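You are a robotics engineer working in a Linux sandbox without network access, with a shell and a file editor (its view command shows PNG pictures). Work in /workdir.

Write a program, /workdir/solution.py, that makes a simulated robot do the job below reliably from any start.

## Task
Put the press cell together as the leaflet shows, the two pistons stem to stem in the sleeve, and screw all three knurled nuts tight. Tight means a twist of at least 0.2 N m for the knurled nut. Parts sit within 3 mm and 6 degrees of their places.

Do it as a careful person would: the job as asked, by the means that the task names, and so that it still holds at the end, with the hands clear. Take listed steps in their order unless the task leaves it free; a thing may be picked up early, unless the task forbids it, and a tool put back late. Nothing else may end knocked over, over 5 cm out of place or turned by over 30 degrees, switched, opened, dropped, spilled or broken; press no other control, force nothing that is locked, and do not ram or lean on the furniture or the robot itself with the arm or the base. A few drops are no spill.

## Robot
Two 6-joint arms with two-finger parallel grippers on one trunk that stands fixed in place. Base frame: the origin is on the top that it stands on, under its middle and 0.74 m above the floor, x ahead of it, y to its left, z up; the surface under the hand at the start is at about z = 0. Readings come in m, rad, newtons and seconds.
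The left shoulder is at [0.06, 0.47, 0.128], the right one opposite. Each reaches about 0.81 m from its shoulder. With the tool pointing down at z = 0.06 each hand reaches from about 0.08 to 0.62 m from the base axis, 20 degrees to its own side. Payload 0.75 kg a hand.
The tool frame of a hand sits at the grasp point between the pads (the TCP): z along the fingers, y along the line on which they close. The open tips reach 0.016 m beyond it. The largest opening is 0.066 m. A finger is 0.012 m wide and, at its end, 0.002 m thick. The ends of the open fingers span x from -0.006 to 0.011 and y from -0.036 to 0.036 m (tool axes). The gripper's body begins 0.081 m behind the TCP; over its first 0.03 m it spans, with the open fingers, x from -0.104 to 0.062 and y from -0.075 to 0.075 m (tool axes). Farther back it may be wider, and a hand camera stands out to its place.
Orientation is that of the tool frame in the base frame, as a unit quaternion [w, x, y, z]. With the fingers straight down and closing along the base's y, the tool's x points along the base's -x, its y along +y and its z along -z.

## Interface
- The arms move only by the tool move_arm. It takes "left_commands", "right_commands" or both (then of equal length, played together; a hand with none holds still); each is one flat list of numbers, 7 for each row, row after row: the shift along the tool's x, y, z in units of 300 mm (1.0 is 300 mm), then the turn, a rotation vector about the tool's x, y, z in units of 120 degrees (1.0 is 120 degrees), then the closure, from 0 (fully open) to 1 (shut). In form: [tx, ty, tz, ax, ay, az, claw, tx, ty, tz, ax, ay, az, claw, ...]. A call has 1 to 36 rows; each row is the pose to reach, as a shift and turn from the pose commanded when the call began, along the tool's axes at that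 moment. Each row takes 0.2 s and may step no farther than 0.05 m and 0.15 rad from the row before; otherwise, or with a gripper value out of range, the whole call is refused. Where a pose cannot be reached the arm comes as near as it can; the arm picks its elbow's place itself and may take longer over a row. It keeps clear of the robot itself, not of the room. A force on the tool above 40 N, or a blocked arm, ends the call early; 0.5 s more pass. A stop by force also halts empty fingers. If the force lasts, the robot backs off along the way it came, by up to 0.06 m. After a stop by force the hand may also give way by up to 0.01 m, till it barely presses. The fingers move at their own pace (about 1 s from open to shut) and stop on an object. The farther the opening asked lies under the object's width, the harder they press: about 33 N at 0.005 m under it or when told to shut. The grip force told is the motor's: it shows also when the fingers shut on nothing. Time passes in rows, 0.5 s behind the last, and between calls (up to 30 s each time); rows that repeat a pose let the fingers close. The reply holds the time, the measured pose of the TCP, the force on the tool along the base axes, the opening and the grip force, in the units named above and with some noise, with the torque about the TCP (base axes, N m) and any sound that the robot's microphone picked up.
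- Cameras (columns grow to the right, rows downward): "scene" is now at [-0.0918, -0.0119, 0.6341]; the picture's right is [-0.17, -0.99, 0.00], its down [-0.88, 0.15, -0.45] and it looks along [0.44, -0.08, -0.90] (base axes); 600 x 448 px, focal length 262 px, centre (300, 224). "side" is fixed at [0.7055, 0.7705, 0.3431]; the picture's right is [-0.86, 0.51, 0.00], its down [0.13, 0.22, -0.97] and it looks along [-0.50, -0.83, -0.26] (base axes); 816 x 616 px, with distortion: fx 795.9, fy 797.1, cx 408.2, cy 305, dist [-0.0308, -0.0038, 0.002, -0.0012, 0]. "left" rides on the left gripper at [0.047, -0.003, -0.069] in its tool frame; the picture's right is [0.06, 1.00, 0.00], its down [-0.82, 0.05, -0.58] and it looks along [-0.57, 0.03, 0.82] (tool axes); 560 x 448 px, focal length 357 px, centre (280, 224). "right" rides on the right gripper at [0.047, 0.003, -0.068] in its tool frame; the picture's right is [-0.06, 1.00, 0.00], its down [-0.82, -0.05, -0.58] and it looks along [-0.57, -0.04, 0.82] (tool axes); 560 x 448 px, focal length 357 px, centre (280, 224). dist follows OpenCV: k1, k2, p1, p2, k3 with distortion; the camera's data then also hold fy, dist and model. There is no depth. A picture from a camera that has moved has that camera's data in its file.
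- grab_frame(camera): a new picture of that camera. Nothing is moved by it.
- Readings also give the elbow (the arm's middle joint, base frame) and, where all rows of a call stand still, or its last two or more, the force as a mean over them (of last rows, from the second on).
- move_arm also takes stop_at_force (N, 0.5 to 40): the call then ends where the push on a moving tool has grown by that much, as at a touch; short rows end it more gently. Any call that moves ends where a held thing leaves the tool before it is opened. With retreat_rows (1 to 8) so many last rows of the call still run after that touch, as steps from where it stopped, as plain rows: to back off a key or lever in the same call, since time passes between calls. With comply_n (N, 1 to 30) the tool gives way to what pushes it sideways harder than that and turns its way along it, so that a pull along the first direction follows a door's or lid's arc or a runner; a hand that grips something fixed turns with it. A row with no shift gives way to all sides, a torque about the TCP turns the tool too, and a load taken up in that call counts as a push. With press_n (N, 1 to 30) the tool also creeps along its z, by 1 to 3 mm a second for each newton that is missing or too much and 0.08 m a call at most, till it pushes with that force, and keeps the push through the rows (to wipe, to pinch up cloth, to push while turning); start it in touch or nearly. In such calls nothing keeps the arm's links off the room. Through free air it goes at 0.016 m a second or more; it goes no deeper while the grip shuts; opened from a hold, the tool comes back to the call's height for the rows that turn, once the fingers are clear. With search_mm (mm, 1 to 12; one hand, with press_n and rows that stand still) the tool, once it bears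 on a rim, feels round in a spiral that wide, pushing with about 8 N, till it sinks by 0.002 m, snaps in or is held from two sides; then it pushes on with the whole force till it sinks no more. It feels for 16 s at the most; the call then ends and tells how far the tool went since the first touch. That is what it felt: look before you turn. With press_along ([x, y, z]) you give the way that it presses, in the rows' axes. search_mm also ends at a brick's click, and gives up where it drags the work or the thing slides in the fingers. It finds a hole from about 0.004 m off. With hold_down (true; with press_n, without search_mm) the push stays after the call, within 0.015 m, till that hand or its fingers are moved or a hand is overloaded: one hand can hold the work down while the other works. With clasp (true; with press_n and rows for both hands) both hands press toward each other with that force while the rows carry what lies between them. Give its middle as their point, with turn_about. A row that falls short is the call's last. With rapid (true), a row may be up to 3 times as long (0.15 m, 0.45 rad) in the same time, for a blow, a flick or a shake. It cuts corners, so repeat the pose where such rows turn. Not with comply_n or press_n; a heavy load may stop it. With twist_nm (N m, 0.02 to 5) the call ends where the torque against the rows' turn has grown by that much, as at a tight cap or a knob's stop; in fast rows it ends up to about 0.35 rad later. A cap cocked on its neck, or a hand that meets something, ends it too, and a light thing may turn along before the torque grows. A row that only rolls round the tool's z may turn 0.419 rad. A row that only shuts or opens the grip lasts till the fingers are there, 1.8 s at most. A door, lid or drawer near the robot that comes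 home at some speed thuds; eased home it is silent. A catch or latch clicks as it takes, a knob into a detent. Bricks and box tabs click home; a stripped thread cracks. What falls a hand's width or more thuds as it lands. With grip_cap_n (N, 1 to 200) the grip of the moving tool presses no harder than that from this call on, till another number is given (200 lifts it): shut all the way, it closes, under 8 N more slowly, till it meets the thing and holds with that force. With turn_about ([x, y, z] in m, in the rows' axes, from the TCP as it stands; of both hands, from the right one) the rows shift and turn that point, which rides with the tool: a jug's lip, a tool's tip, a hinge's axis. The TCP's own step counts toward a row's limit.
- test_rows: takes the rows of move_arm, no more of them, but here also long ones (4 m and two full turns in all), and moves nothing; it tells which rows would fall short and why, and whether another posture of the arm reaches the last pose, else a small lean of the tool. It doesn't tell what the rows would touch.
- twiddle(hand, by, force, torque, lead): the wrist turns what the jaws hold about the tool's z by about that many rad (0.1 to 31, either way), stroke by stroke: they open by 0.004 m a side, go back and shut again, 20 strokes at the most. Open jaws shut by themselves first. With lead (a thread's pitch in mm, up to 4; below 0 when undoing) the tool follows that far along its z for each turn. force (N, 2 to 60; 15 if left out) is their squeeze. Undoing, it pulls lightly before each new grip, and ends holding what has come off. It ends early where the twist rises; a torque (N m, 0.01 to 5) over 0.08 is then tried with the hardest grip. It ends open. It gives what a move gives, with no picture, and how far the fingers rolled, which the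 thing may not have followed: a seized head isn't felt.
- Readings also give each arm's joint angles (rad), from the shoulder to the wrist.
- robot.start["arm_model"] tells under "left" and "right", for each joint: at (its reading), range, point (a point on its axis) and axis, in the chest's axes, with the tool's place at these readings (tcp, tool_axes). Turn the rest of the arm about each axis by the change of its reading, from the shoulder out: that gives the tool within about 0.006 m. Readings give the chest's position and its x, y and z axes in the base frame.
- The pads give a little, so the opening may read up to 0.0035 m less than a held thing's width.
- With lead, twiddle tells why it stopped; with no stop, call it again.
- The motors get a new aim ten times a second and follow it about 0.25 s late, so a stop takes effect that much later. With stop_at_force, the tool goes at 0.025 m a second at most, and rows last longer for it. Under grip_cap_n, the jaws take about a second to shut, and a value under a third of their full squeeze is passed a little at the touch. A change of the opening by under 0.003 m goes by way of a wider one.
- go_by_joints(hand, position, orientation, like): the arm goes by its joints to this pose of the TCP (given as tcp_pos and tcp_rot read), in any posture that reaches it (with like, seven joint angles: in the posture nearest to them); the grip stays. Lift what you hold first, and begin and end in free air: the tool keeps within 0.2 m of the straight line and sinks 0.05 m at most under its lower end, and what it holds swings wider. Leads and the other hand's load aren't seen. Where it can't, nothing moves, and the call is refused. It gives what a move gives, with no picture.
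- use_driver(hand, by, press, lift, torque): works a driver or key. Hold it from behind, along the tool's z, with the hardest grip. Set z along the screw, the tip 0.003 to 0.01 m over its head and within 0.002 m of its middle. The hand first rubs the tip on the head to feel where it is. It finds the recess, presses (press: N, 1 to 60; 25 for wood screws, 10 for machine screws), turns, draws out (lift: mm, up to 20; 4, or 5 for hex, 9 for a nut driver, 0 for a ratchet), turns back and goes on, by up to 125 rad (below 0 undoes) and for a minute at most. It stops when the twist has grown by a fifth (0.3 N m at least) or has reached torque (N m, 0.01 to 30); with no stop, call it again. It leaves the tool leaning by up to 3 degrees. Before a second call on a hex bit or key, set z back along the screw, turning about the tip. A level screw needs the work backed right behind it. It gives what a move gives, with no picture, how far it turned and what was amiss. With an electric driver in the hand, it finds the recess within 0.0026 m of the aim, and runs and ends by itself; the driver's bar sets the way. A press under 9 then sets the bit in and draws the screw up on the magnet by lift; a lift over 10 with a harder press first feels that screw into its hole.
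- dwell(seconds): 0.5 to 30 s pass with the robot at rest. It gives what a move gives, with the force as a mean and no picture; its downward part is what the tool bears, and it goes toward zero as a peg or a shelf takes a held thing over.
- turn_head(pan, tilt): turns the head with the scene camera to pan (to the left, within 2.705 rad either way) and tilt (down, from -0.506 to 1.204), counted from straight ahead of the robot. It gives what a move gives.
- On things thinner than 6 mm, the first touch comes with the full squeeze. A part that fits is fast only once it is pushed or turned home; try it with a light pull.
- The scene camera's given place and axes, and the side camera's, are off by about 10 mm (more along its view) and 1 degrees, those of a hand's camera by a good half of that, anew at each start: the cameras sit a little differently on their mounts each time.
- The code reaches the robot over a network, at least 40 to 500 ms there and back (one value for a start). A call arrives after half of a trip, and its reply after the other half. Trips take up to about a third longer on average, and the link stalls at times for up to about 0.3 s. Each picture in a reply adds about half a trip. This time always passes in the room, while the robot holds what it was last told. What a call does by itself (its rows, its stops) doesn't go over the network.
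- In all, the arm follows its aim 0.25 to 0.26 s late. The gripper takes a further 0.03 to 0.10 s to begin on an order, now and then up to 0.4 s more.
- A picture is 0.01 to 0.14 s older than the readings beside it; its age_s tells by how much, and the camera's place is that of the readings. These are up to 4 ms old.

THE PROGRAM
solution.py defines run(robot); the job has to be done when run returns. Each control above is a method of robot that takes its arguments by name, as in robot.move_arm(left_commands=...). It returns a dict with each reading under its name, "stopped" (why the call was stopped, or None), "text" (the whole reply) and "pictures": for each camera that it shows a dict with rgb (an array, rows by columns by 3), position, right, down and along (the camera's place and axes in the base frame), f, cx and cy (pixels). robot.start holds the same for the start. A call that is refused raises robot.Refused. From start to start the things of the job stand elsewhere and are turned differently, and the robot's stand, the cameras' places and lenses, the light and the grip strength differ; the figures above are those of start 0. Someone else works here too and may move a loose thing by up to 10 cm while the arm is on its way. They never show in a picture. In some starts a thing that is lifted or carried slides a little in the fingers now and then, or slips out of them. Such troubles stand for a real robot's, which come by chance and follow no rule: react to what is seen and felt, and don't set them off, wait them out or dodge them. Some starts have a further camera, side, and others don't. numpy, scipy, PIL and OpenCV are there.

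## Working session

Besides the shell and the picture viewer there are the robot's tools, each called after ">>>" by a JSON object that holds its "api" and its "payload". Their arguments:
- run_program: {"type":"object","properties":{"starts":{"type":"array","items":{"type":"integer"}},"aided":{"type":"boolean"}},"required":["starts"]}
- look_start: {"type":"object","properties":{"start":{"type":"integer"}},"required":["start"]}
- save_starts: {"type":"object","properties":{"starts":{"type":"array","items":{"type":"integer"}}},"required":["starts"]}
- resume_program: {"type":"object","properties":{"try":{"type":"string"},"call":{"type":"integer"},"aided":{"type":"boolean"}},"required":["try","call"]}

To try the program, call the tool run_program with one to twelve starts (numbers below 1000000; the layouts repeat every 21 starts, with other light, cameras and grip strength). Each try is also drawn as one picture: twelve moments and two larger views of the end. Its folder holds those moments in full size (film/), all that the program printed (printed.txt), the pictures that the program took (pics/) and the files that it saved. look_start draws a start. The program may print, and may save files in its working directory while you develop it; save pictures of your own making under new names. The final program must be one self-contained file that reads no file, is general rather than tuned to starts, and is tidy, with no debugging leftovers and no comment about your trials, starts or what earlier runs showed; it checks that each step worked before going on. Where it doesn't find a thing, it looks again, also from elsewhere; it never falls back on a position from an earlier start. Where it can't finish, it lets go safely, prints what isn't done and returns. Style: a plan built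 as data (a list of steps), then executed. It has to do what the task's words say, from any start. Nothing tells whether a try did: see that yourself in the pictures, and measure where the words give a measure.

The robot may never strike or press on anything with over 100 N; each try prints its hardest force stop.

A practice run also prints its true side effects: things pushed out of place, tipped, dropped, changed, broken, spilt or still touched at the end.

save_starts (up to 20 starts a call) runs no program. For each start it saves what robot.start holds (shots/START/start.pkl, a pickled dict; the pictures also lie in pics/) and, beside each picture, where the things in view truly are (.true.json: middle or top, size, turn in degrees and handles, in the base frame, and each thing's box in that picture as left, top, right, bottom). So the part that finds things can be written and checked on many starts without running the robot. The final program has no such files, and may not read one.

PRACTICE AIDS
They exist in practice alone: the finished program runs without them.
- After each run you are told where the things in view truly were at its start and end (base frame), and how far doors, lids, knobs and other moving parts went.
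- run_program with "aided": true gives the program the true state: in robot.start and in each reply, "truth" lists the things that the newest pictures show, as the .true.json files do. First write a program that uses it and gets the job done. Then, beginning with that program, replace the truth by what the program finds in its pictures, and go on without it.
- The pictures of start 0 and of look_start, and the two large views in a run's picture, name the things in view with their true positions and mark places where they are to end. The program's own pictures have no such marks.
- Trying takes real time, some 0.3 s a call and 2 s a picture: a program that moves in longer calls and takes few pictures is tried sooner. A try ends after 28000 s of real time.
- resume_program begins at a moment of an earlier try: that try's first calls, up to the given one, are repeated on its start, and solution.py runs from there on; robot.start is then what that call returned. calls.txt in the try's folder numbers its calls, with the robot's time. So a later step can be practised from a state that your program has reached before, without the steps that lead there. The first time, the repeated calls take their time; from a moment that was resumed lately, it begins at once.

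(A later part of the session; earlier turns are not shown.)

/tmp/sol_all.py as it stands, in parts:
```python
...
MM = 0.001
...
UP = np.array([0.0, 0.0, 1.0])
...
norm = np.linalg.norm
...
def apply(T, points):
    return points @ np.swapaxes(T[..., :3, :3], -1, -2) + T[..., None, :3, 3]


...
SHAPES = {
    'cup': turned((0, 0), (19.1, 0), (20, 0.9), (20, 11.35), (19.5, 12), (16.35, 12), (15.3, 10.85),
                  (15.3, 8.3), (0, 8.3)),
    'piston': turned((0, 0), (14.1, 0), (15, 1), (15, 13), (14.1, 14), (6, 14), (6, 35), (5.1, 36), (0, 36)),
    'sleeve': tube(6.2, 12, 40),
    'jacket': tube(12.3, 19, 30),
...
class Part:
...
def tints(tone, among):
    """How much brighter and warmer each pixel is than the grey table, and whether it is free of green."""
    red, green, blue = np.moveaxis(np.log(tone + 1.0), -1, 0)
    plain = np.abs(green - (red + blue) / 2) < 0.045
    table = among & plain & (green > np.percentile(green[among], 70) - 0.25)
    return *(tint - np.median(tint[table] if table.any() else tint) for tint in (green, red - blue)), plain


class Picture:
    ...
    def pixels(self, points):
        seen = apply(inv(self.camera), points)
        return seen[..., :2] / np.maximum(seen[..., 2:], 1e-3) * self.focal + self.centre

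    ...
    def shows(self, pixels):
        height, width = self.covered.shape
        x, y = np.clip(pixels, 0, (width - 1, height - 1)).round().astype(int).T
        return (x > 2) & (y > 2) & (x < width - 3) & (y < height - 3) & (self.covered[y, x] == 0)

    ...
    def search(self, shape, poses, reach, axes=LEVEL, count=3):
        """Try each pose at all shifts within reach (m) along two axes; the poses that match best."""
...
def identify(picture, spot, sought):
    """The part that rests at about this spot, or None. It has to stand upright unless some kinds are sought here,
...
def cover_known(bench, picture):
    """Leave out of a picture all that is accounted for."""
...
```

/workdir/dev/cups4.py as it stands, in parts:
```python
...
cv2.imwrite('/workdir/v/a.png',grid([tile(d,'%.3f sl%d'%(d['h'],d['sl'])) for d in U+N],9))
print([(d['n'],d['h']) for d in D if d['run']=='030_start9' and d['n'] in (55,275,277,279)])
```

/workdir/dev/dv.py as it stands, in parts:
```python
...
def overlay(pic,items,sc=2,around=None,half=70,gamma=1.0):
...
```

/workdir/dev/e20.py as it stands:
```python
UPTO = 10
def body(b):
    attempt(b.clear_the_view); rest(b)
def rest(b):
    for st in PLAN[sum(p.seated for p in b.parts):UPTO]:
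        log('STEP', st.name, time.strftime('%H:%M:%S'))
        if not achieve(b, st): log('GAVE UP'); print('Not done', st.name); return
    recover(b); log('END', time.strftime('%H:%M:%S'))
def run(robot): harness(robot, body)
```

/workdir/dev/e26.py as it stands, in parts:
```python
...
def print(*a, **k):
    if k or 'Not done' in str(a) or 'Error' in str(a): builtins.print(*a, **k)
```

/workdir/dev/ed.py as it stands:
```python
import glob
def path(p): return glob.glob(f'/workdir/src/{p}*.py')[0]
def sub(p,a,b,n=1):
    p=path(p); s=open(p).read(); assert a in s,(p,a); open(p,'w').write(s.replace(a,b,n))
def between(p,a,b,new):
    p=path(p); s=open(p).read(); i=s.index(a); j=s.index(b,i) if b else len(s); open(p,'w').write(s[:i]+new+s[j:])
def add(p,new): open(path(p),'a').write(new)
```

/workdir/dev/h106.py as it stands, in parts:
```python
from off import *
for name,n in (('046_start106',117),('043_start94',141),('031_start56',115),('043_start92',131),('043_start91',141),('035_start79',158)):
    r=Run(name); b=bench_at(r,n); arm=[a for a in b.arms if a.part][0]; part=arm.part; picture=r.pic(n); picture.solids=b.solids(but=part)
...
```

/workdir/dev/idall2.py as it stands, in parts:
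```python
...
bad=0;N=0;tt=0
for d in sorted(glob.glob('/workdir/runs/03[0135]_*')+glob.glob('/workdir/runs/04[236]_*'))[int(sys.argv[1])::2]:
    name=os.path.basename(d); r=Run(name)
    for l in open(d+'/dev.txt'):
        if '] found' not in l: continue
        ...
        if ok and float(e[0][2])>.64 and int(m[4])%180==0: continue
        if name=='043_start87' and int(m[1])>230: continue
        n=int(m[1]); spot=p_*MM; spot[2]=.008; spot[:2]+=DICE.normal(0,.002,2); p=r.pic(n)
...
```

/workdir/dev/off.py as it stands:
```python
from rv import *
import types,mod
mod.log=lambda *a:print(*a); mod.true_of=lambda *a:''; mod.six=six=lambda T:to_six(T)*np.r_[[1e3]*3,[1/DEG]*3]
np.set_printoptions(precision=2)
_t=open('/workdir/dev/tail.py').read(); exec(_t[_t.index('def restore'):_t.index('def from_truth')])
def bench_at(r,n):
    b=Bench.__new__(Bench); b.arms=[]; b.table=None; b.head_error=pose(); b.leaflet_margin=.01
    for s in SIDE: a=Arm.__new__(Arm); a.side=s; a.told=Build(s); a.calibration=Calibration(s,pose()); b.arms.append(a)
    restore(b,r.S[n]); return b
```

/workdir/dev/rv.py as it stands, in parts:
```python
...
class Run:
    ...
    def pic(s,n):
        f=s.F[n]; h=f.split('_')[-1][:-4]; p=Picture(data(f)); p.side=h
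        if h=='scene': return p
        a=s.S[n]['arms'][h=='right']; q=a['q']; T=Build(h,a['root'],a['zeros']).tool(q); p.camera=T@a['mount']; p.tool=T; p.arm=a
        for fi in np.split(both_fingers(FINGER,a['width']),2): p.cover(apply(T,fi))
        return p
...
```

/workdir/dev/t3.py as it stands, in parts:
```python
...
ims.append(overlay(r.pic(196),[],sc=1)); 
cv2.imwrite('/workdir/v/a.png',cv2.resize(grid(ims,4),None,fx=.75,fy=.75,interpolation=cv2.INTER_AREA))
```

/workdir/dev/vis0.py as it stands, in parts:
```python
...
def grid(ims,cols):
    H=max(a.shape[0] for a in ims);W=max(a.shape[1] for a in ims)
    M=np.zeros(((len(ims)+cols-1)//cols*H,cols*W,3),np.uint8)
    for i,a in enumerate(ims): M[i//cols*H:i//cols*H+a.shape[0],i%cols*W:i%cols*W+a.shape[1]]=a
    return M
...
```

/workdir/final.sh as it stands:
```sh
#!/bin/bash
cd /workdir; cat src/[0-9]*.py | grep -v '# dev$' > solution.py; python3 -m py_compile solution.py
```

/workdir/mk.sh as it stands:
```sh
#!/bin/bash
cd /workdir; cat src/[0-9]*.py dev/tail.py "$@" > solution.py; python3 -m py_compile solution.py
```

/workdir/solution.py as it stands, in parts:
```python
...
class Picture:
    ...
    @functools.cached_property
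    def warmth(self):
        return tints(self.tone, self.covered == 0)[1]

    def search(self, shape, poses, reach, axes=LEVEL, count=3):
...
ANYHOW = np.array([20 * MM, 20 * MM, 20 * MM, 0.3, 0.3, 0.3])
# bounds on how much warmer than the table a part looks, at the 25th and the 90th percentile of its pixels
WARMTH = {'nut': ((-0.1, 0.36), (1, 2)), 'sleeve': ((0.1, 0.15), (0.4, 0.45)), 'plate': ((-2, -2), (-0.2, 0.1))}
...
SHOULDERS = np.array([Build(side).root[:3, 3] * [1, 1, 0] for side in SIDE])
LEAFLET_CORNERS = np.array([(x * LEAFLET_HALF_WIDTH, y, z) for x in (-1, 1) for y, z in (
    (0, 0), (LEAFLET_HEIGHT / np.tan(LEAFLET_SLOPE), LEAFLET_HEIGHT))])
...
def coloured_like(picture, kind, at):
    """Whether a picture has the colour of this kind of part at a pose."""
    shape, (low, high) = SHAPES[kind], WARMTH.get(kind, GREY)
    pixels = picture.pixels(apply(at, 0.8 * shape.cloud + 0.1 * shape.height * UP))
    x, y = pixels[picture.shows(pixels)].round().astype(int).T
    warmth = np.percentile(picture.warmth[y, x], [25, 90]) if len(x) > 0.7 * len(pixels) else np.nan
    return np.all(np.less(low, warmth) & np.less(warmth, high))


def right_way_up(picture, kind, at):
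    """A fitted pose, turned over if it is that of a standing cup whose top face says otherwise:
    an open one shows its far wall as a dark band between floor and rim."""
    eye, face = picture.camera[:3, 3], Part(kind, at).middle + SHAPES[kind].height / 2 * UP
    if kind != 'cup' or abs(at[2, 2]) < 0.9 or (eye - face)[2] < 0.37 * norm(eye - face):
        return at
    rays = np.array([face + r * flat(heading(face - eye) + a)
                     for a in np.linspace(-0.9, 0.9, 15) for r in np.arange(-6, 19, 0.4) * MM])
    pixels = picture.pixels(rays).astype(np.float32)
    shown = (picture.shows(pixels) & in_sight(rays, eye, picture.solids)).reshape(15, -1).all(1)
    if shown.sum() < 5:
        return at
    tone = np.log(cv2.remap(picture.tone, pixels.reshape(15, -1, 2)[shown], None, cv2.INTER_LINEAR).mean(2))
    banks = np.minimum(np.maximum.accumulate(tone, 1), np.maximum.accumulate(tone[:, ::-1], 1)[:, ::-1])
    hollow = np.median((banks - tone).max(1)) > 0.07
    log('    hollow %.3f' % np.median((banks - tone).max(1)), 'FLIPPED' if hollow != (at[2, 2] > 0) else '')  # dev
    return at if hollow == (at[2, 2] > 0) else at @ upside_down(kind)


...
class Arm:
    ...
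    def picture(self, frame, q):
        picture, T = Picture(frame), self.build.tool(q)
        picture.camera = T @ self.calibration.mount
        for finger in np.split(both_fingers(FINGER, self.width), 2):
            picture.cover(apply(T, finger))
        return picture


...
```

```bash
cd /workdir && cat src/85_screw.py src/50_calib.py; cat /tmp/i0.txt | tail -3
```

```text
# ---------------------------------------------------------------- screwing a nut on

LEAD = 1.25 * MM / (2 * np.pi)                  # how far a nut sinks for each rad
THREAD = 7.8 * MM                               # how far over its seat a nut takes the thread
SNUG = 0.12                                     # N m by which the twist grows when a nut meets the plate
TIGHT = 0.2                                     # N m
WRIST_FRICTION = 0.03                           # N m that the wrist's reading holds at the least


class Screwing(Seating):
    """A nut that is turned down its stud, stroke by stroke."""

    def __init__(self, bench, arm, step):
        super().__init__(bench, arm, step)
        self.height = np.clip(self.offset[2], 0, THREAD)        # how far the nut still has to go

    def reckon(self):
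        """Count turns from where the hand is now."""
        turned = inv(self.bench.base @ self.seat) @ self.arm.tool @ self.arm.hold
        self.seat = self.seat @ pose(turn(2, heading(turned[:3, 0])))

    def span(self, sign):
        """How far the hand can turn on (sign 1) or back (-1) about the stud."""
        room, spins, q = self.bench.room(self.arm), sign * np.arange(0, 6, 0.1), [self.arm.q]
        T = self.above(self.offset[2], spins)
        for tool in T:
            q.append(self.arm.build.joints_near(tool, q[-1]))
        free = turnable(room, self.above(0.0, spins), np.array(q[1:]), self.arm.grip)
        return spins[np.argmin([*free[3:], False]) + 2] if free[3] else 0.0

    def spin(self, angle, start, end, swivel, **options):
        """Turn about the stud, going from one height to another."""
        shares = np.linspace(0, 1, int(abs(angle) / swivel) + 2)[1:]
        goals = [self.above(start + (end - start) * share, angle * share) for share in shares]
        reply = self.arm.glide(*goals, stride=0.1, swivel=0.44, rapid=True, **options)
        self.reckon()
        return reply

    def stroke(self, angle, swivel):
        """Turn the nut on with a light push; whether it came up against something."""
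        height = self.offset[2] - 2 * MM
        stopped = self.spin(angle, height, height - LEAD * angle, swivel, twist_nm=SNUG)['stopped']
        self.height = max(0.0, self.height - LEAD * angle)
        log('stroke %.1f' % angle, 'h %.1f' % (self.height * 1e3), self.offset * 1e3, 'w %.1f' % (self.arm.width * 1e3))  # dev
        return bool(stopped)

    def start(self):
        """Set the nut on its stud and turn it; whether it then withstands a light pull."""
        self.arm.glide(self.above(self.entry + 8 * MM))
        self.spin(self.span(-1), self.entry + 8 * MM, self.entry + 5 * MM, 0.35)
        self.line_up()
        if self.lower(self.entry - 6 * MM, 2 * MM) > THREAD + 0.7 * MM:
            self.wiggle(self.entry - 6 * MM)
        self.height = THREAD
        self.stroke(self.span(1), 0.2)
        before = self.offset[2]
        self.arm.glide(shifted(self.arm.tool, 4.5 * MM * UP), stride=1.6 * MM)
        log('pull %.1f' % ((self.offset[2] - before) * 1e3), self.offset * 1e3)  # dev
        self.part.threaded = self.offset[2] < before + 2.7 * MM
        return self.part.threaded

    def turn_back(self, most):
        self.arm.ease()
        self.arm.fingers(self.arm.grip.width + 10 * MM)
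        self.arm.hold = self.arm.grip.hold
        self.reckon()
        self.spin(max(-most, self.span(-1)), self.height, self.height, 0.35)

    def regrip(self, most):
        """Open, turn back, and close on the middle of the nut."""
        arm = self.arm
        self.turn_back(most)
        self.part.pose = shifted(self.bench.base @ self.seat, self.height * UP)
        check_base(self.bench, arm.look())
        arm.settle(self.above(self.height), point(arm.hold, self.nose), (0.6 * MM, 1.2 * MM), tries=2)
        arm.fingers(0.0)
        log('regrip', self.offset * 1e3, 'w %.1f' % (arm.width * 1e3), true_of('nut', self.part.middle))  # dev
        check_grip(arm)

    def run_down(self):
        """Turn the nut in long strokes until it comes up against the plate."""
        for _ in range(50):
            self.regrip(2 * np.pi)
            angle = self.span(1)
            if self.stroke(angle, 0.35 if self.height - LEAD * angle > 0.5 * MM else 0.14):
                return
        raise Trouble('the nut turns and turns without coming to a stop')

    def twists(self, angle):
        """Turn on in small steps; the twist that the wrist reads after each."""
        for spin in np.arange(0.1, min(angle, max(0.1, self.span(1))) + 0.05, 0.1):
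            q = self.arm.build.joints_near(self.above(self.height - 2 * MM, spin), self.arm.q)
            moment = self.arm.play([self.arm.order(q)])[f'{self.arm.side}_moment']
            yield -self.arm.tool[:3, 2] @ moment

    def tighten(self):
        """Pull the nut up, a little at a time since the fingers slip; the twist that was reached twice."""
        self.turn_back(0.8)
        friction = max(WRIST_FRICTION, np.median(list(self.twists(0.4))))       # felt with open fingers
        felt, base = [0.0, 0.0], self.bench.base
        log('friction %.3f' % friction)  # dev
        for _ in range(8):
            self.regrip(0.8)
            if abs(to_six(inv(base) @ self.bench.base)[5]) > 8 * DEG:       # the whole cell turns along
                break
            for twist in self.twists(0.6):
                felt.append(twist - friction)
                log('twist %.2f' % felt[-1])  # dev
                if sorted(felt)[-2] > 1.15 * TIGHT:
                    return sorted(felt)[-2]
            if max(felt) < SNUG / 2:
                self.run_down()
        return sorted(felt)[-2]


def screw(bench, arm, step):
    """Start the held nut on its stud, run it down and pull it tight."""
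    nut = Screwing(bench, arm, step)
    if not nut.part.threaded:
        nut.arrive()
        if not any(nut.start() for _ in range(4)):
            raise Trouble('the nut does not take the thread')
    nut.run_down()
    nut.part.twist = nut.tighten()
    let_go(arm, SPARE / 2)
    arm.rise()
    log('TIGHT %.2f' % nut.part.twist)  # dev


# ---------------------------------------------------------------- where a hand truly is

class Calibration:
    """An arm's true geometry, learnt from views of the base and of its own fingers.

    The unknowns are the camera's seat on the hand (6), the joints' zeros (6) and the height and
    tilt of the arm's foot (3).
    """

    SPREAD = np.r_[np.array([5, 5, 10]) * MM, np.array([0.6] * 3 + [0.7, 0.5, 0.5, 2.5, 1.6, 1.5]) * DEG,
                   1 * MM, 0.4 * DEG, 0.4 * DEG]
    NOISE = np.r_[[0.3 * MM] * 3, [0.1 * DEG] * 3]

    def __init__(self, side, told_mount):
        self.side, self.told_mount = side, told_mount
        self.build, self.mount = Build(side), told_mount
        self.fingers = None                     # tool pose in the camera's frame, and its weight
        self.views = []                         # joint readings, base pose in the camera's frame, weight

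    def whitener(self, fit, noise):
        scatter = np.linalg.inv(fit.weight + np.eye(6)) + np.diag(np.square(noise))
        return np.linalg.cholesky(np.linalg.inv(scatter)).T

    def see_fingers(self, frames):
        """Find the open fingers, which stay dark and in place while the rest of the view changes."""
        mean = np.mean([frame['rgb'] for frame in frames], 0)
        bright = cv2.threshold((16 * np.sqrt(mean.mean(2))).astype(np.uint8), 0, 255, cv2.THRESH_OTSU)[1]
        picture, shadow = (Picture({**frames[0], 'rgb': rgb}) for rgb in (mean, np.dstack([bright] * 3)))
        tool = pose(turn(1, np.pi))
        picture.camera = shadow.camera = tool @ self.told_mount
        starts = [start for dz in range(-24, 25, 6)
                  for start in shadow.search(FINGER_EDGES, [shifted(tool, dz * MM * UP)], 18 * MM, count=1)]
        rough = max((shadow.fit(FINGER_EDGES, tool, self.SPREAD[:6], widths=(10, 7, 4, 2.5, 1.5), start=start)
                     for start in starts), key=SCORE)
        fit = picture.fit(FINGER_EDGES, tool, self.SPREAD[:6], start=rough.pose)
        if fit.score > 0.8:
            self.fingers = inv(picture.camera) @ fit.pose, self.whitener(fit, self.NOISE / 2)

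    def see_base(self, q, picture, fit):
        self.views.append((q, inv(picture.camera) @ fit.pose, self.whitener(fit, self.NOISE)))

    def solve(self, base):
        """Fit the unknowns to all views; the base's pose and each view's miss in standard deviations."""
        q, seen, whiten = (np.array(column) for column in zip(*self.views))

        def unpack(x):
            x = x * np.r_[self.SPREAD, 0.05, 0.05, 1.0]
            return (Build(self.side, Build(self.side).root @ from_six(np.r_[0, 0, x[12:15], 0]), x[6:12]),
                    shifted(self.told_mount, x[:3]) @ pose(rotmat(x[3:6])),
                    shifted(base, [*x[15:17], 0]) @ pose(turn(2, x[17])))

        def misses(x):
            build, mount, at = unpack(x)
            rows = [(whiten @ to_six(inv(build.tool(q) @ mount @ seen) @ at)[..., None]).ravel(), x]
            if self.fingers:
                rows.append(self.fingers[1] @ to_six(inv(mount @ self.fingers[0])))
            return np.concatenate(rows)

        result = least_squares(misses, np.zeros(18), loss='soft_l1', f_scale=2.0, ftol=1e-5)
        self.build, self.mount, base = unpack(result.x)
        return base, norm(result.fun[:6 * len(q)].reshape(-1, 6), axis=1)
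false 035_start68 268 cup 0 -> cup 90 cup0:0.63/26 cup-0:0.57/21 jac-0:0.55/17 jac0:0.54/17
TRUE 035_start78 127 piston 112 -> None None 
42 1 2.1661364010402133
```

```bash
cd /workdir/dev && cat > id3.py <<'E'
from off import *
import re
mod.log=lambda*a:0
orig=mod.all_round
ims=[]
for name,n in (('035_start78',127),('030_start16',59),('030_start9',55),('046_start103',223),('035_start68',245),('035_start79',259)):
    r=Run(name)
    for l in open(r.dir+'/dev.txt'):
        m=re.search(r'\[%d .*found (cup|piston) \[(.*?)\] tilt (\d+)'%n,l)
        if not m: continue
        print(re.sub(' +',' ',l.strip()))
        spot=np.array(m[2].split(),float)*MM; spot[2]=.008
        for cover in (1,0):
          for f in (orig,lambda fit:True):
            p=r.pic(n); b=bench_at(r,n); b.parts=[x for x in b.parts if norm(x.middle-spot)>.03]
            for a in b.arms: a.part=None
            if cover: cover_known(b,p); pc=p
            mod.all_round=f; part=identify(p,spot,list(SHAPES)); print('   ',cover,f is orig,identify.note)
        pc.rgb=np.where(pc.covered[...,None]>0,pc.rgb*[1,.6,.6],pc.rgb).astype(np.uint8)
        ims.append(overlay(pc,[(part.shape,part.pose,(0,0,255))] if part else [],sc=2,around=spot,half=90,gamma=.8))
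cv2.imwrite('/workdir/v/a.png',grid(ims,4))
E
timeout 400 python3 id3.py
```

```text
[127 276s] found piston [126.7 -54.4 13.1] tilt 112 pis-0:0.53/24 pis-0:0.54/24 (array([130., -50., 12.]), 112, 94.0)
    1 True pis-0:0.51/21
    1 False pis-0:0.51/21
    0 True pis1:0.74/50
    0 False pis1:0.74/50
[59 144s] found cup [ 322.5 -194. 6.5] tilt 180 cup-1:0.62/30 (array([ 328., -192., 6.]), 180, -29.0)
    1 True cup-1:0.54/23
    1 False cup-1:0.54/23
    0 True cup-1:0.54/23
    0 False cup-1:0.54/23
[55 150s] found cup [-30.8 228.6 7.2] tilt 180 cup-1:0.60/30 (array([-22., 228., 6.]), 0, -16.0)
    1 True cup-1:0.66/36 cup1:0.52/34 cup-0:0.54/26 pis-0:0.50/17
    1 False cup-1:0.66/36 cup1:0.52/34 cup-0:0.54/26 pis-0:0.50/17
    0 True cup-1:0.66/36 cup1:0.52/34 cup-0:0.54/26 pis-0:0.50/17
    0 False cup-1:0.66/36 cup1:0.52/34 cup-0:0.54/26 pis-0:0.50/17
[223 453s] found piston [142.5 -85.8 12.2] tilt 112 pis-0:0.59/34 (array([142., -89., 12.]), 112, 145.0)
    1 True pis-0:0.51/25
    1 False pis-0:0.51/25
    0 True pis-0:0.51/25
    0 False pis-0:0.51/25
[245 555s] found cup [123.8 -61.1 19.7] tilt 90 cup-0:0.54/20 cup-0:0.55/20 jac-0:0.53/12 cup-0:0.50/10 (array([ 78., -113., 20.]), 0, 144.0)
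    1 True cup0:0.59/24 jac0:0.50/17 jac-0:0.55/14 jac0:0.52/13
    1 False cup0:0.59/24 jac-0:0.58/17 jac-0:0.56/18 jac0:0.50/17 jac-0:0.55/14
    0 True cup0:0.59/24 jac-0:0.56/28 jac0:0.53/24
    0 False cup0:0.59/24 jac-0:0.56/28 jac0:0.53/24 cup-0:0.50/18
[259 523s] found piston [ 288.7 -229.9 11.5] tilt 112 pis-0:0.63/40 (array([ 201., -107., 40.]), 0, 46.0)
    1 True pis-0:0.62/40
    1 False pis-0:0.62/40
    0 True pis-0:0.62/40
    0 False pis-0:0.62/40
```

View /workdir/v/a.png

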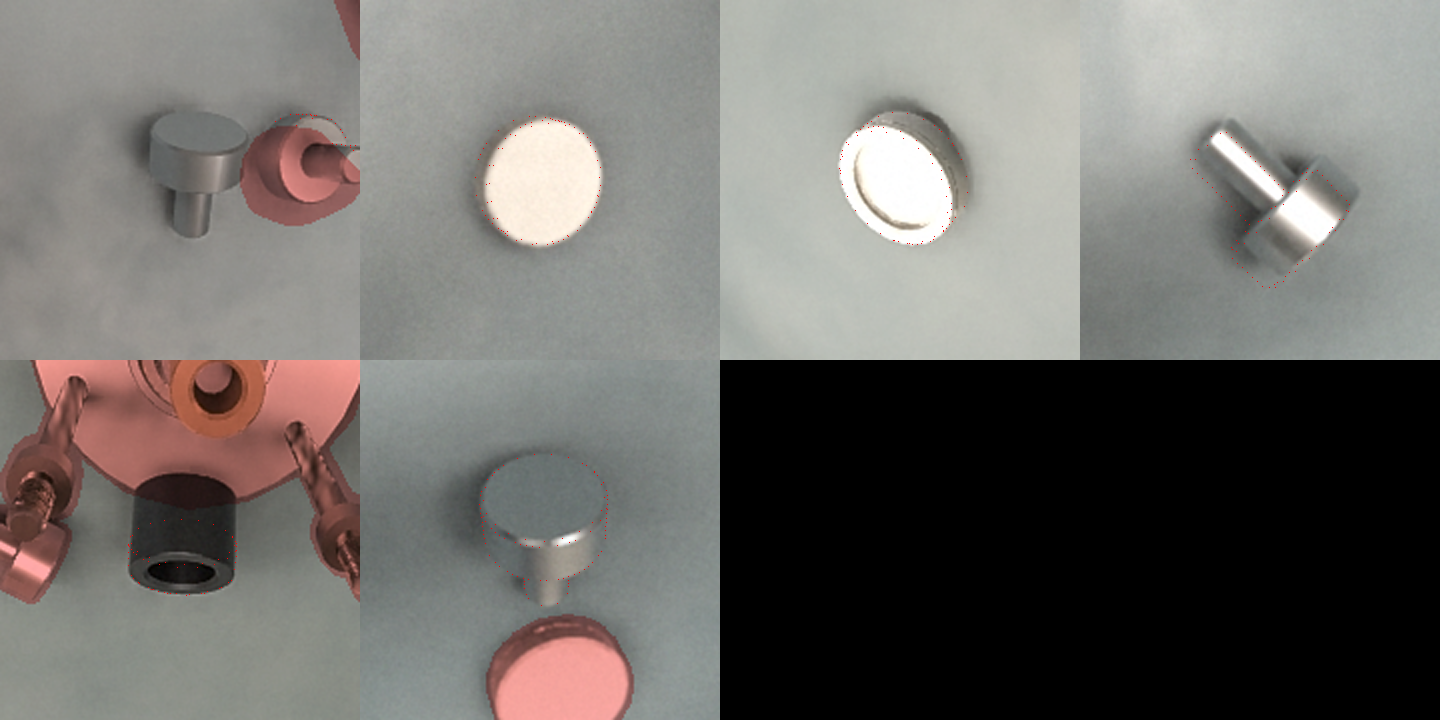

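```bash
cd /workdir/dev && cat > bri.py <<'E'
from off import *
import re,collections
mod.log=lambda*a:0
D=collections.defaultdict(list)
for d in sorted(glob.glob('/workdir/runs/03[0135]_*')+glob.glob('/workdir/runs/04[236]_*')):
    name=os.path.basename(d); r=Run(name)
    for l in open(d+'/dev.txt'):
        m=re.search(r'\[(\d+) .*found (cup|piston|jacket) \[(.*?)\] tilt (\d+).*\((?:array\()?\[(.*?)\]\)?, (\d+)',l)
        if not m: continue
        p_=np.array(m[3].split(),float); t=np.array(m[5].replace(',',' ').split(),float)
        if norm((p_-t)[:2])>25 or name=='043_start87': continue
        n=int(m[1]); pic=r.pic(n); S=r.S[min(k for k in r.S if k>n)]
        c=[x for x in S['parts'] if x['kind']==m[2] and norm(Part(m[2],x['pose']).middle*1e3-p_)<3]
        if not c: continue
        b=bench_at(r,n); b.parts=[x for x in b.parts if norm(x.middle*1e3-p_)>30]
        for a in b.arms: a.part=None
        cover_known(b,pic); sh=SHAPES[m[2]]
        px=pic.pixels(apply(c[0]['pose'],0.8*sh.cloud+0.1*sh.height*UP)); x,y=px[pic.shows(px)].round().astype(int).T
        if len(x)<10: continue
        D[m[2],int(m[4])%180>0].append(np.percentile(tints(pic.tone,pic.covered==0)[0][y,x],[25,50,90]))
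for k,v in sorted(D.items()): v=np.array(v); print(k,len(v)); print(np.percentile(v,[0,2,50,98,100],axis=0).T)
E
timeout 500 python3 bri.py
```

```text
('cup', False) 145
[[0.09 0.12 0.21 0.3  0.34]
 [0.12 0.13 0.24 0.31 0.35]
 [0.13 0.15 0.27 0.33 0.39]]
('cup', True) 1
[[-0.11 -0.11 -0.11 -0.11 -0.11]
 [ 0.09  0.09  0.09  0.09  0.09]
 [ 0.29  0.29  0.29  0.29  0.29]]
('jacket', False) 74
[[-0.9  -0.89 -0.75 -0.57 -0.54]
 [-0.7  -0.69 -0.58 -0.46 -0.34]
 [-0.59 -0.47 -0.07  0.02  0.05]]
('jacket', True) 1
[[-0.61 -0.61 -0.61 -0.61 -0.61]
 [-0.5  -0.5  -0.5  -0.5  -0.5 ]
 [-0.04 -0.04 -0.04 -0.04 -0.04]]
('piston', False) 141
[[-0.34 -0.31 -0.17  0.28  0.33]
 [-0.25 -0.2  -0.04  0.33  0.36]
 [-0.14 -0.1   0.15  0.34  0.36]]
('piston', True) 18
[[-0.46 -0.44 -0.23 -0.14 -0.14]
 [-0.29 -0.28 -0.19 -0.09 -0.09]
 [-0.15 -0.13  0.12  0.31  0.35]]
```

```bash
cd /workdir/dev && python3 - <<'E'
from ed import *
between('45','# bounds on how much warmer','LEAFLET_CORNERS =','''# How a part's pixels compare with the table: bounds on their warmth at the 25th and at the 90th percentile,
# and on their median brightness.
COLOURS = {
    'cup': [(-0.15, 0.13), (-0.1, 0.2), (-0.25, 2)],
    'piston': [(-0.15, 0.13), (-0.1, 0.2), (-0.45, 2)],
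    'sleeve': [(0.1, 0.4), (0.15, 0.45), (-2, 2)],
    'jacket': [(-0.15, 0.13), (-0.1, 0.2), (-2, -0.2)],
    'nut': [(-0.1, 1), (0.36, 2), (-2, 2)],
    'plate': [(-2, -0.2), (-2, 0.1), (-2, 2)],
}
''')
between('45','    shape, (low, high) = SHAPES[kind], WARMTH','def right_way_up','''    shape, (low, high) = SHAPES[kind], np.transpose(COLOURS[kind])
    pixels = picture.pixels(apply(at, 0.8 * shape.cloud + 0.1 * shape.height * UP))
    x, y = pixels[picture.shows(pixels)].round().astype(int).T
    if len(x) < 0.7 * len(pixels):
        return False
    bright, warm, _ = picture.tints
    colour = np.r_[np.percentile(warm[y, x], [25, 90]), np.median(bright[y, x])]
    return np.all((low < colour) & (colour < high))


''')
sub('40','''    def warmth(self):
        return tints(self.tone, self.covered == 0)[1]
''','''    def tints(self):
        return tints(self.tone, self.covered == 0)
''')
E
grep -n "warmth" ../src/*; (timeout 500 python3 idall2.py 0 > /tmp/i0.txt 2>&1 &); timeout 500 python3 idall2.py 1 > /tmp/i1.txt 2>&1; sleep 10; cat /tmp/i0.txt /tmp/i1.txt | grep -v "false.*None None"; cd ..; ./final.sh; awk 'length>120' solution.py; wc -l solution.py
```

```text
../src/45_finding.py:8:# How a part's pixels compare with the table: bounds on their warmth at the 25th and at the 90th percentile,
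false 035_start68 245 cup 0 -> jacket 90 jac0:0.56/15 jac-0:0.53/10
false 035_start68 268 cup 0 -> jacket 90 jac-0:0.55/17 jac0:0.54/17
TRUE 035_start78 127 piston 112 -> None None 
42 1 1.6815148421696253
TRUE 030_start16 59 cup 180 -> None None 
TRUE 030_start9 55 cup 0 -> cup 90 cup0:0.53/26 cup0:0.52/24 cup0:0.52/22 pis-0:0.53/19
false 035_start79 259 piston 0 -> piston 112 pis-0:0.64/45
TRUE 046_start103 223 piston 112 -> None None 
false 046_start122 48 sleeve 0 -> nut 0 nut1:0.80/21
51 3 1.7662011782328289
2174 solution.py
```

```bash
cd /workdir; rm -rf /tmp/src_047; cp -r src /tmp/src_047; cat > dev/e27.py <<'E'
import builtins
def print(*a, **k):
    if k or 'Not done' in str(a) or 'Error' in str(a): builtins.print(*a, **k)
E
./mk.sh dev/e20.py dev/e27.py; df -h /workdir | tail -1
```

```text
/dev/vda        252G  7.8G   74G  10% /
```

>>> {"api": "run_program", "payload": {"starts": [108,109,110,111,112,113,114,115,116,117,118,122], "aided": true}}

```text
start 108: the program ran to its end; ended at 1727 s after 703 calls; force stops 0; side effects: none; picture: runs/047_start108/film.png
truly, at the start (base frame, m): press cell base middle [0.269, -0.036, 0.062], turned -57.0 degrees; insulating cup middle [0.231, 0.08, 0.006], turned 35.0 degrees; cell piston middle [0.074, -0.061, 0.018], turned 171.0 degrees; pellet sleeve middle [0.132, 0.107, 0.02], turned -4.0 degrees; steel jacket middle [0.112, 0.269, 0.015], turned -6.0 degrees; cell piston middle [0.436, -0.277, 0.018], turned -89.0 degrees; insulating cup middle [0.346, -0.136, 0.006], turned -53.0 degrees; three-armed top plate middle [0.18, -0.255, 0.006], turned -47.0 degrees; knurled nut middle [0.284, -0.342, 0.009], turned 114.0 degrees; knurled nut middle [0.464, -0.089, 0.009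], turned -31.0 degrees; knurled nut middle [0.251, -0.178, 0.009], turned -164.0 degrees; leaflet middle [0.503, 0.101, 0.133], turned -48.0 degrees
truly, at the end (base frame, m): press cell base middle [0.265, -0.036, 0.062], turned -61.0 degrees; insulating cup middle [0.265, -0.035, 0.02], turned 67.0 degrees; cell piston middle [0.265, -0.035, 0.076], turned -42.0 degrees; pellet sleeve middle [0.265, -0.035, 0.056], turned -134.0 degrees; steel jacket middle [0.265, -0.035, 0.051], turned -67.0 degrees; cell piston middle [0.265, -0.036, 0.04], turned -84.0 degrees; insulating cup middle [0.265, -0.036, 0.096], turned -63.0 degrees; three-armed top plate middle [0.273, -0.031, 0.108], turned -61.0 degrees; knurled nut middle [0.227, -0.013, 0.123], turned -65.0 degrees; knurled nut middle [0.303, -0.015, 0.123], turned 128.0 degrees; knurled nut middle [0.264, -0.08, 0.123], turned -18.0 degrees

start 109: the program ran to its end; ended at 1031 s after 505 calls; force stops 0; side effects: none; picture: runs/047_start109/film.png
truly, at the start (base frame, m): press cell base middle [0.331, -0.095, 0.062], turned -22.0 degrees; insulating cup middle [0.165, -0.075, 0.006], turned 17.0 degrees; cell piston middle [0.118, -0.004, 0.018], turned -44.0 degrees; pellet sleeve middle [0.055, -0.184, 0.02], turned -7.0 degrees; steel jacket middle [0.204, 0.036, 0.015], turned -115.0 degrees; cell piston middle [0.583, -0.452, 0.018], turned -118.0 degrees; insulating cup middle [0.368, -0.297, 0.006], turned -45.0 degrees; three-armed top plate middle [0.243, -0.365, 0.006], turned -97.0 degrees; knurled nut middle [0.344, -0.235, 0.009], turned 57.0 degrees; knurled nut middle [0.435, -0.456, 0.009], turned -22.0 degrees; knurled nut middle [0.421, -0.32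, 0.009], turned 84.0 degrees; leaflet middle [0.496, 0.071, 0.133], turned -50.0 degrees
truly, at the end (base frame, m): press cell base middle [0.329, -0.101, 0.062], turned -24.0 degrees; insulating cup middle [0.329, -0.101, 0.02], turned 82.0 degrees; cell piston middle [0.329, -0.101, 0.04], turned -67.0 degrees; pellet sleeve middle [0.329, -0.101, 0.056], turned -34.0 degrees; steel jacket middle [0.329, -0.102, 0.051], turned -101.0 degrees; cell piston middle [0.329, -0.101, 0.076], turned 159.0 degrees; insulating cup middle [0.329, -0.102, 0.096], turned -10.0 degrees; three-armed top plate middle [0.335, -0.11, 0.108], turned -144.0 degrees; knurled nut middle [0.347, -0.061, 0.123], turned -146.0 degrees; knurled nut middle [0.285, -0.106, 0.123], turned -176.0 degrees; knurled nut middle [0.355, -0.137, 0.123], turned -100.0 degrees

start 110: the program ran to its end; ended at 1092 s after 547 calls; force stops 0; side effects: none; picture: runs/047_start110/film.png
truly, at the start (base frame, m): press cell base middle [0.078, -0.113, 0.062], turned -110.0 degrees; insulating cup middle [0.202, -0.184, 0.006], turned 34.0 degrees; cell piston middle [0.212, -0.08, 0.018], turned -91.0 degrees; pellet sleeve middle [0.112, 0.1, 0.02], turned 145.0 degrees; steel jacket middle [0.245, 0.23, 0.015], turned 25.0 degrees; cell piston middle [0.56, -0.339, 0.018], turned -46.0 degrees; insulating cup middle [0.334, -0.25, 0.006], turned -44.0 degrees; three-armed top plate middle [0.407, -0.184, 0.006], turned 55.0 degrees; knurled nut middle [0.274, -0.425, 0.009], turned -114.0 degrees; knurled nut middle [0.447, -0.349, 0.009], turned 21.0 degrees; knurled nut middle [0.354, -0.436, 0.009], turned -129.0 degrees
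truly, at the end (base frame, m): press cell base middle [0.079, -0.118, 0.062], turned -109.0 degrees; insulating cup middle [0.079, -0.119, 0.02], turned 146.0 degrees; cell piston middle [0.079, -0.119, 0.04], turned -58.0 degrees; pellet sleeve middle [0.079, -0.119, 0.056], turned -52.0 degrees; steel jacket middle [0.079, -0.119, 0.051], turned -120.0 degrees; cell piston middle [0.079, -0.119, 0.076], turned 58.0 degrees; insulating cup middle [0.079, -0.119, 0.096], turned 18.0 degrees; three-armed top plate middle [0.077, -0.108, 0.108], turned 11.0 degrees; knurled nut middle [0.071, -0.075, 0.123], turned -25.0 degrees; knurled nut middle [0.12, -0.133, 0.123], turned -131.0 degrees; knurled nut middle [0.046, -0.147, 0.123], turned 95.0 degrees

start 111: the program ran to its end; ended at 1299 s after 524 calls; force stops 0; side effects: none; picture: runs/047_start111/film.png
truly, at the start (base frame, m): press cell base middle [0.237, -0.376, 0.062], turned 100.0 degrees; insulating cup middle [0.268, 0.123, 0.006], turned 23.0 degrees; cell piston middle [0.169, -0.075, 0.018], turned -55.0 degrees; pellet sleeve middle [0.16, -0.235, 0.02], turned 78.0 degrees; steel jacket middle [0.186, -0.01, 0.015], turned -157.0 degrees; cell piston middle [0.278, -0.1, 0.018], turned -31.0 degrees; insulating cup middle [0.405, -0.195, 0.006], turned -30.0 degrees; three-armed top plate middle [0.573, -0.342, 0.006], turned 22.0 degrees; knurled nut middle [0.377, -0.103, 0.009], turned 137.0 degrees; knurled nut middle [0.402, -0.42, 0.009], turned -125.0 degrees; knurled nut middle [0.361, -0.477, 0.009], turned -1.0 degrees
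truly, at the end (base frame, m): press cell base middle [0.233, -0.378, 0.062], turned 99.0 degrees; insulating cup middle [0.233, -0.379, 0.02], turned 105.0 degrees; cell piston middle [0.233, -0.379, 0.04], turned -61.0 degrees; pellet sleeve middle [0.233, -0.379, 0.056], turned 68.0 degrees; steel jacket middle [0.233, -0.379, 0.051], turned -180.0 degrees; cell piston middle [0.233, -0.379, 0.076], turned -144.0 degrees; insulating cup middle [0.233, -0.379, 0.096], turned 7.0 degrees; three-armed top plate middle [0.236, -0.369, 0.108], turned -21.0 degrees; knurled nut middle [0.248, -0.337, 0.123], turned -91.0 degrees; knurled nut middle [0.189, -0.385, 0.123], turned 41.0 degrees; knurled nut middle [0.26, -0.412, 0.123], turned 157.0 degrees

start 112: the program ran to its end; ended at 1149 s after 553 calls; force stops 0; side effects: none; picture: runs/047_start112/film.png
truly, at the start (base frame, m): press cell base middle [0.27, -0.044, 0.062], turned -77.0 degrees; insulating cup middle [0.171, 0.199, 0.006], turned 61.0 degrees; cell piston middle [0.116, -0.131, 0.018], turned -36.0 degrees; pellet sleeve middle [0.103, -0.03, 0.02], turned 162.0 degrees; steel jacket middle [0.124, 0.038, 0.015], turned -70.0 degrees; cell piston middle [0.437, -0.131, 0.018], turned -154.0 degrees; insulating cup middle [0.202, -0.153, 0.006], turned -49.0 degrees; three-armed top plate middle [0.19, -0.297, 0.006], turned 160.0 degrees; knurled nut middle [0.366, -0.174, 0.009], turned 55.0 degrees; knurled nut middle [0.358, -0.296, 0.009], turned -95.0 degrees; knurled nut middle [0.479, -0.327, 0.009], turned -163.0 degrees; leaflet middle [0.463, 0.057, 0.133], turned -41.0 degrees
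truly, at the end (base frame, m): press cell base middle [0.269, -0.045, 0.062], turned -78.0 degrees; insulating cup middle [0.269, -0.045, 0.02], turned 116.0 degrees; cell piston middle [0.269, -0.045, 0.04], turned -105.0 degrees; pellet sleeve middle [0.269, -0.045, 0.056], turned 104.0 degrees; steel jacket middle [0.269, -0.045, 0.051], turned -104.0 degrees; cell piston middle [0.269, -0.045, 0.076], turned -167.0 degrees; insulating cup middle [0.269, -0.046, 0.096], turned 175.0 degrees; three-armed top plate middle [0.266, -0.054, 0.108], turned 162.0 degrees; knurled nut middle [0.24, -0.012, 0.123], turned -135.0 degrees; knurled nut middle [0.312, -0.036, 0.123], turned 85.0 degrees; knurled nut middle [0.255, -0.087, 0.123], turned 23.0 degrees

start 113: the program ran to its end; ended at 1468 s after 675 calls; force stops 0; side effects: none; picture: runs/047_start113/film.png
truly, at the start (base frame, m): press cell base middle [0.46, 0.25, 0.062], turned -76.0 degrees; insulating cup middle [0.489, -0.03, 0.006], turned -103.0 degrees; cell piston middle [0.223, 0.181, 0.018], turned -35.0 degrees; pellet sleeve middle [0.24, 0.014, 0.02], turned 117.0 degrees; steel jacket middle [0.179, -0.076, 0.015], turned 87.0 degrees; cell piston middle [0.516, -0.243, 0.018], turned -6.0 degrees; insulating cup middle [0.374, -0.243, 0.006], turned -55.0 degrees; three-armed top plate middle [0.499, -0.543, 0.006], turned -150.0 degrees; knurled nut middle [0.253, -0.241, 0.009], turned 99.0 degrees; knurled nut middle [0.507, -0.296, 0.009], turned 66.0 degrees; knurled nut middle [0.11, -0.27, 0.009], turned 105.0 degrees
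truly, at the end (base frame, m): press cell base middle [0.457, 0.25, 0.062], turned -77.0 degrees; insulating cup middle [0.458, 0.25, 0.02], turned -29.0 degrees; cell piston middle [0.458, 0.25, 0.04], turned 40.0 degrees; pellet sleeve middle [0.458, 0.25, 0.056], turned -89.0 degrees; steel jacket middle [0.458, 0.25, 0.051], turned -61.0 degrees; cell piston middle [0.458, 0.25, 0.076], turned -12.0 degrees; insulating cup middle [0.458, 0.25, 0.096], turned 6.0 degrees; three-armed top plate middle [0.468, 0.253, 0.108], turned -77.0 degrees; knurled nut middle [0.444, 0.208, 0.123], turned -67.0 degrees; knurled nut middle [0.427, 0.282, 0.123], turned -54.0 degrees; knurled nut middle [0.5, 0.26, 0.123], turned -70.0 degrees

start 114: the program ran to its end; ended at 1278 s after 652 calls; force stops 0; side effects: none; picture: runs/047_start114/film.png
truly, at the start (base frame, m): press cell base middle [0.137, -0.114, 0.062], turned 50.0 degrees; insulating cup middle [-0.022, 0.228, 0.006], turned -16.0 degrees; cell piston middle [0.284, -0.034, 0.018], turned -154.0 degrees; pellet sleeve middle [0.097, 0.269, 0.02], turned 131.0 degrees; steel jacket middle [0.147, 0.028, 0.015], turned -62.0 degrees; cell piston middle [0.49, -0.213, 0.018], turned -130.0 degrees; insulating cup middle [0.201, -0.219, 0.006], turned -73.0 degrees; three-armed top plate middle [0.375, -0.35, 0.006], turned -125.0 degrees; knurled nut middle [0.419, -0.174, 0.009], turned 90.0 degrees; knurled nut middle [0.303, -0.157, 0.009], turned 108.0 degrees; knurled nut middle [0.47, -0.151, 0.009], turned 8.0 degrees; leaflet middle [0.44, 0.123, 0.133], turned -42.0 degrees
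truly, at the end (base frame, m): press cell base middle [0.134, -0.115, 0.062], turned 47.0 degrees; insulating cup middle [0.134, -0.115, 0.02], turned -107.0 degrees; cell piston middle [0.134, -0.115, 0.04], turned -133.0 degrees; pellet sleeve middle [0.133, -0.114, 0.056], turned -22.0 degrees; steel jacket middle [0.133, -0.114, 0.051], turned -89.0 degrees; cell piston middle [0.134, -0.114, 0.076], turned 12.0 degrees; insulating cup middle [0.134, -0.114, 0.096], turned -105.0 degrees; three-armed top plate middle [0.144, -0.111, 0.108], turned -73.0 degrees; knurled nut middle [0.124, -0.157, 0.123], turned -82.0 degrees; knurled nut middle [0.102, -0.085, 0.123], turned -46.0 degrees; knurled nut middle [0.176, -0.101, 0.123], turned -170.0 degrees; leaflet middle [0.44, 0.123, 0.133], turned -42.0 degrees

start 115: the program ran to its end; ended at 1097 s after 544 calls; force stops 0; side effects: none; picture: runs/047_start115/film.png
truly, at the start (base frame, m): press cell base middle [0.175, -0.191, 0.062], turned -49.0 degrees; insulating cup middle [0.219, -0.064, 0.006], turned -45.0 degrees; cell piston middle [0.102, 0.004, 0.018], turned 101.0 degrees; pellet sleeve middle [0.308, 0.021, 0.02], turned -127.0 degrees; steel jacket middle [0.004, 0.111, 0.015], turned -154.0 degrees; cell piston middle [0.161, 0.06, 0.018], turned 42.0 degrees; insulating cup middle [0.35, -0.223, 0.006], turned -55.0 degrees; three-armed top plate middle [0.27, -0.357, 0.006], turned 81.0 degrees; knurled nut middle [0.595, -0.107, 0.009], turned 49.0 degrees; knurled nut middle [0.421, -0.09, 0.009], turned -34.0 degrees; knurled nut middle [0.379, -0.148, 0.009], turned -177.0 degrees; leaflet middle [0.41, 0.172, 0.133], turned -43.0 degrees
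truly, at the end (base frame, m): press cell base middle [0.172, -0.195, 0.062], turned -49.0 degrees; insulating cup middle [0.171, -0.195, 0.02], turned 123.0 degrees; cell piston middle [0.172, -0.195, 0.04], turned 60.0 degrees; pellet sleeve middle [0.171, -0.195, 0.056], turned 68.0 degrees; steel jacket middle [0.171, -0.195, 0.051], turned 173.0 degrees; cell piston middle [0.171, -0.195, 0.076], turned -67.0 degrees; insulating cup middle [0.172, -0.195, 0.096], turned -52.0 degrees; three-armed top plate middle [0.173, -0.205, 0.108], turned -169.0 degrees; knurled nut middle [0.205, -0.166, 0.123], turned 57.0 degrees; knurled nut middle [0.18, -0.238, 0.123], turned 127.0 degrees; knurled nut middle [0.13, -0.181, 0.123], turned 1.0 degrees; leaflet middle [0.41, 0.172, 0.133], turned -43.0 degrees

start 116: the program ran to its end; ended at 1325 s after 557 calls; force stops 0; side effects: none; picture: runs/047_start116/film.png
truly, at the start (base frame, m): press cell base middle [0.262, 0.129, 0.062], turned 174.0 degrees; insulating cup middle [0.199, -0.077, 0.006], turned -11.0 degrees; cell piston middle [0.147, -0.328, 0.018], turned -145.0 degrees; pellet sleeve middle [0.09, -0.042, 0.02], turned 55.0 degrees; steel jacket middle [0.031, -0.226, 0.015], turned 63.0 degrees; cell piston middle [0.0, 0.25, 0.018], turned -81.0 degrees; insulating cup middle [0.155, 0.19, 0.006], turned 93.0 degrees; three-armed top plate middle [-0.056, 0.167, 0.006], turned -179.0 degrees; knurled nut middle [0.089, 0.193, 0.009], turned 144.0 degrees; knurled nut middle [0.09, 0.092, 0.009], turned 50.0 degrees; knurled nut middle [0.174, 0.26, 0.009], turned -77.0 degrees
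truly, at the end (base frame, m): press cell base middle [0.258, 0.129, 0.062], turned 166.0 degrees; insulating cup middle [0.258, 0.129, 0.02], turned 16.0 degrees; cell piston middle [0.257, 0.129, 0.076], turned 119.0 degrees; pellet sleeve middle [0.257, 0.129, 0.056], turned -48.0 degrees; steel jacket middle [0.257, 0.129, 0.051], turned 27.0 degrees; cell piston middle [0.258, 0.129, 0.04], turned -75.0 degrees; insulating cup middle [0.257, 0.13, 0.096], turned 117.0 degrees; three-armed top plate middle [0.268, 0.132, 0.108], turned -74.0 degrees; knurled nut middle [0.227, 0.16, 0.123], turned -51.0 degrees; knurled nut middle [0.301, 0.141, 0.123], turned -125.0 degrees; knurled nut middle [0.247, 0.086, 0.123], turned 91.0 degrees

start 117: the program ran to its end; ended at 1542 s after 742 calls; force stops 0; side effects: none; picture: runs/047_start117/film.png
truly, at the start (base frame, m): press cell base middle [0.382, 0.048, 0.062], turned -89.0 degrees; insulating cup middle [0.128, 0.001, 0.006], turned -180.0 degrees; cell piston middle [0.225, -0.063, 0.018], turned 178.0 degrees; pellet sleeve middle [0.401, -0.14, 0.02], turned 64.0 degrees; steel jacket middle [0.152, 0.058, 0.015], turned -89.0 degrees; cell piston middle [0.037, -0.323, 0.018], turned -120.0 degrees; insulating cup middle [0.233, -0.354, 0.006], turned -124.0 degrees; three-armed top plate middle [0.209, -0.596, 0.006], turned -149.0 degrees; knurled nut middle [0.299, -0.277, 0.009], turned 141.0 degrees; knurled nut middle [0.41, -0.375, 0.009], turned 178.0 degrees; knurled nut middle [0.089, -0.204, 0.009], turned 156.0 degrees; leaflet middle [0.552, -0.147, 0.133], turned -89.0 degrees
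truly, at the end (base frame, m): press cell base middle [0.379, 0.049, 0.062], turned -93.0 degrees; insulating cup middle [0.379, 0.049, 0.02], turned 167.0 degrees; cell piston middle [0.379, 0.049, 0.04], turned -156.0 degrees; pellet sleeve middle [0.379, 0.049, 0.056], turned 50.0 degrees; steel jacket middle [0.378, 0.049, 0.051], turned -77.0 degrees; cell piston middle [0.379, 0.049, 0.076], turned -15.0 degrees; insulating cup middle [0.379, 0.049, 0.096], turned 88.0 degrees; three-armed top plate middle [0.373, 0.041, 0.108], turned 146.0 degrees; knurled nut middle [0.359, 0.089, 0.123], turned -30.0 degrees; knurled nut middle [0.354, 0.013, 0.123], turned 12.0 degrees; knurled nut middle [0.422, 0.047, 0.123], turned 86.0 degrees

start 118: the program ran to its end; ended at 1060 s after 556 calls; force stops 0; side effects: none; picture: runs/047_start118/film.png
truly, at the start (base frame, m): press cell base middle [0.199, -0.026, 0.062], turned -172.0 degrees; insulating cup middle [0.02, 0.138, 0.006], turned 63.0 degrees; cell piston middle [0.07, -0.161, 0.018], turned -175.0 degrees; pellet sleeve middle [0.236, -0.156, 0.02], turned -37.0 degrees; steel jacket middle [0.131, 0.138, 0.015], turned 128.0 degrees; cell piston middle [0.284, -0.295, 0.018], turned 151.0 degrees; insulating cup middle [0.397, -0.204, 0.006], turned -75.0 degrees; three-armed top plate middle [0.138, -0.281, 0.006], turned -106.0 degrees; knurled nut middle [0.377, -0.43, 0.009], turned -140.0 degrees; knurled nut middle [0.588, -0.308, 0.009], turned 155.0 degrees; knurled nut middle [0.329, -0.153, 0.009], turned 47.0 degrees
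truly, at the end (base frame, m): press cell base middle [0.195, -0.028, 0.062], turned -172.0 degrees; insulating cup middle [0.195, -0.028, 0.02], turned 125.0 degrees; cell piston middle [0.195, -0.028, 0.04], turned -94.0 degrees; pellet sleeve middle [0.195, -0.028, 0.056], turned -20.0 degrees; steel jacket middle [0.195, -0.028, 0.051], turned 28.0 degrees; cell piston middle [0.195, -0.028, 0.076], turned 57.0 degrees; insulating cup middle [0.194, -0.028, 0.096], turned -74.0 degrees; three-armed top plate middle [0.203, -0.021, 0.108], turned -52.0 degrees; knurled nut middle [0.201, -0.071, 0.123], turned 71.0 degrees; knurled nut middle [0.229, -0.001, 0.123], turned -9.0 degrees; knurled nut middle [0.154, -0.011, 0.123], turned -138.0 degrees

start 122: the program ran to its end; ended at 1052 s after 526 calls; force stops 0; side effects: none; picture: runs/047_start122/film.png
truly, at the start (base frame, m): press cell base middle [0.096, -0.139, 0.062], turned 89.0 degrees; insulating cup middle [0.145, -0.357, 0.006], turned 114.0 degrees; cell piston middle [0.121, -0.265, 0.018], turned -59.0 degrees; pellet sleeve middle [-0.023, -0.252, 0.02], turned 79.0 degrees; steel jacket middle [0.259, -0.189, 0.015], turned -129.0 degrees; cell piston middle [0.176, 0.158, 0.018], turned -151.0 degrees; insulating cup middle [0.302, -0.113, 0.006], turned 108.0 degrees; three-armed top plate middle [0.328, 0.148, 0.006], turned 168.0 degrees; knurled nut middle [0.16, 0.282, 0.009], turned 179.0 degrees; knurled nut middle [0.193, -0.074, 0.009], turned -165.0 degrees; knurled nut middle [0.38, -0.064, 0.009], turned -16.0 degrees
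truly, at the end (base frame, m): press cell base middle [0.097, -0.143, 0.062], turned 91.0 degrees; insulating cup middle [0.096, -0.143, 0.02], turned 34.0 degrees; cell piston middle [0.096, -0.143, 0.04], turned 8.0 degrees; pellet sleeve middle [0.096, -0.143, 0.056], turned 29.0 degrees; steel jacket middle [0.097, -0.143, 0.051], turned -126.0 degrees; cell piston middle [0.096, -0.143, 0.076], turned 117.0 degrees; insulating cup middle [0.097, -0.143, 0.096], turned 115.0 degrees; three-armed top plate middle [0.102, -0.152, 0.108], turned -149.0 degrees; knurled nut middle [0.118, -0.105, 0.123], turned 44.0 degrees; knurled nut middle [0.053, -0.144, 0.123], turned 7.0 degrees; knurled nut middle [0.119, -0.181, 0.123], turned 156.0 degrees
```

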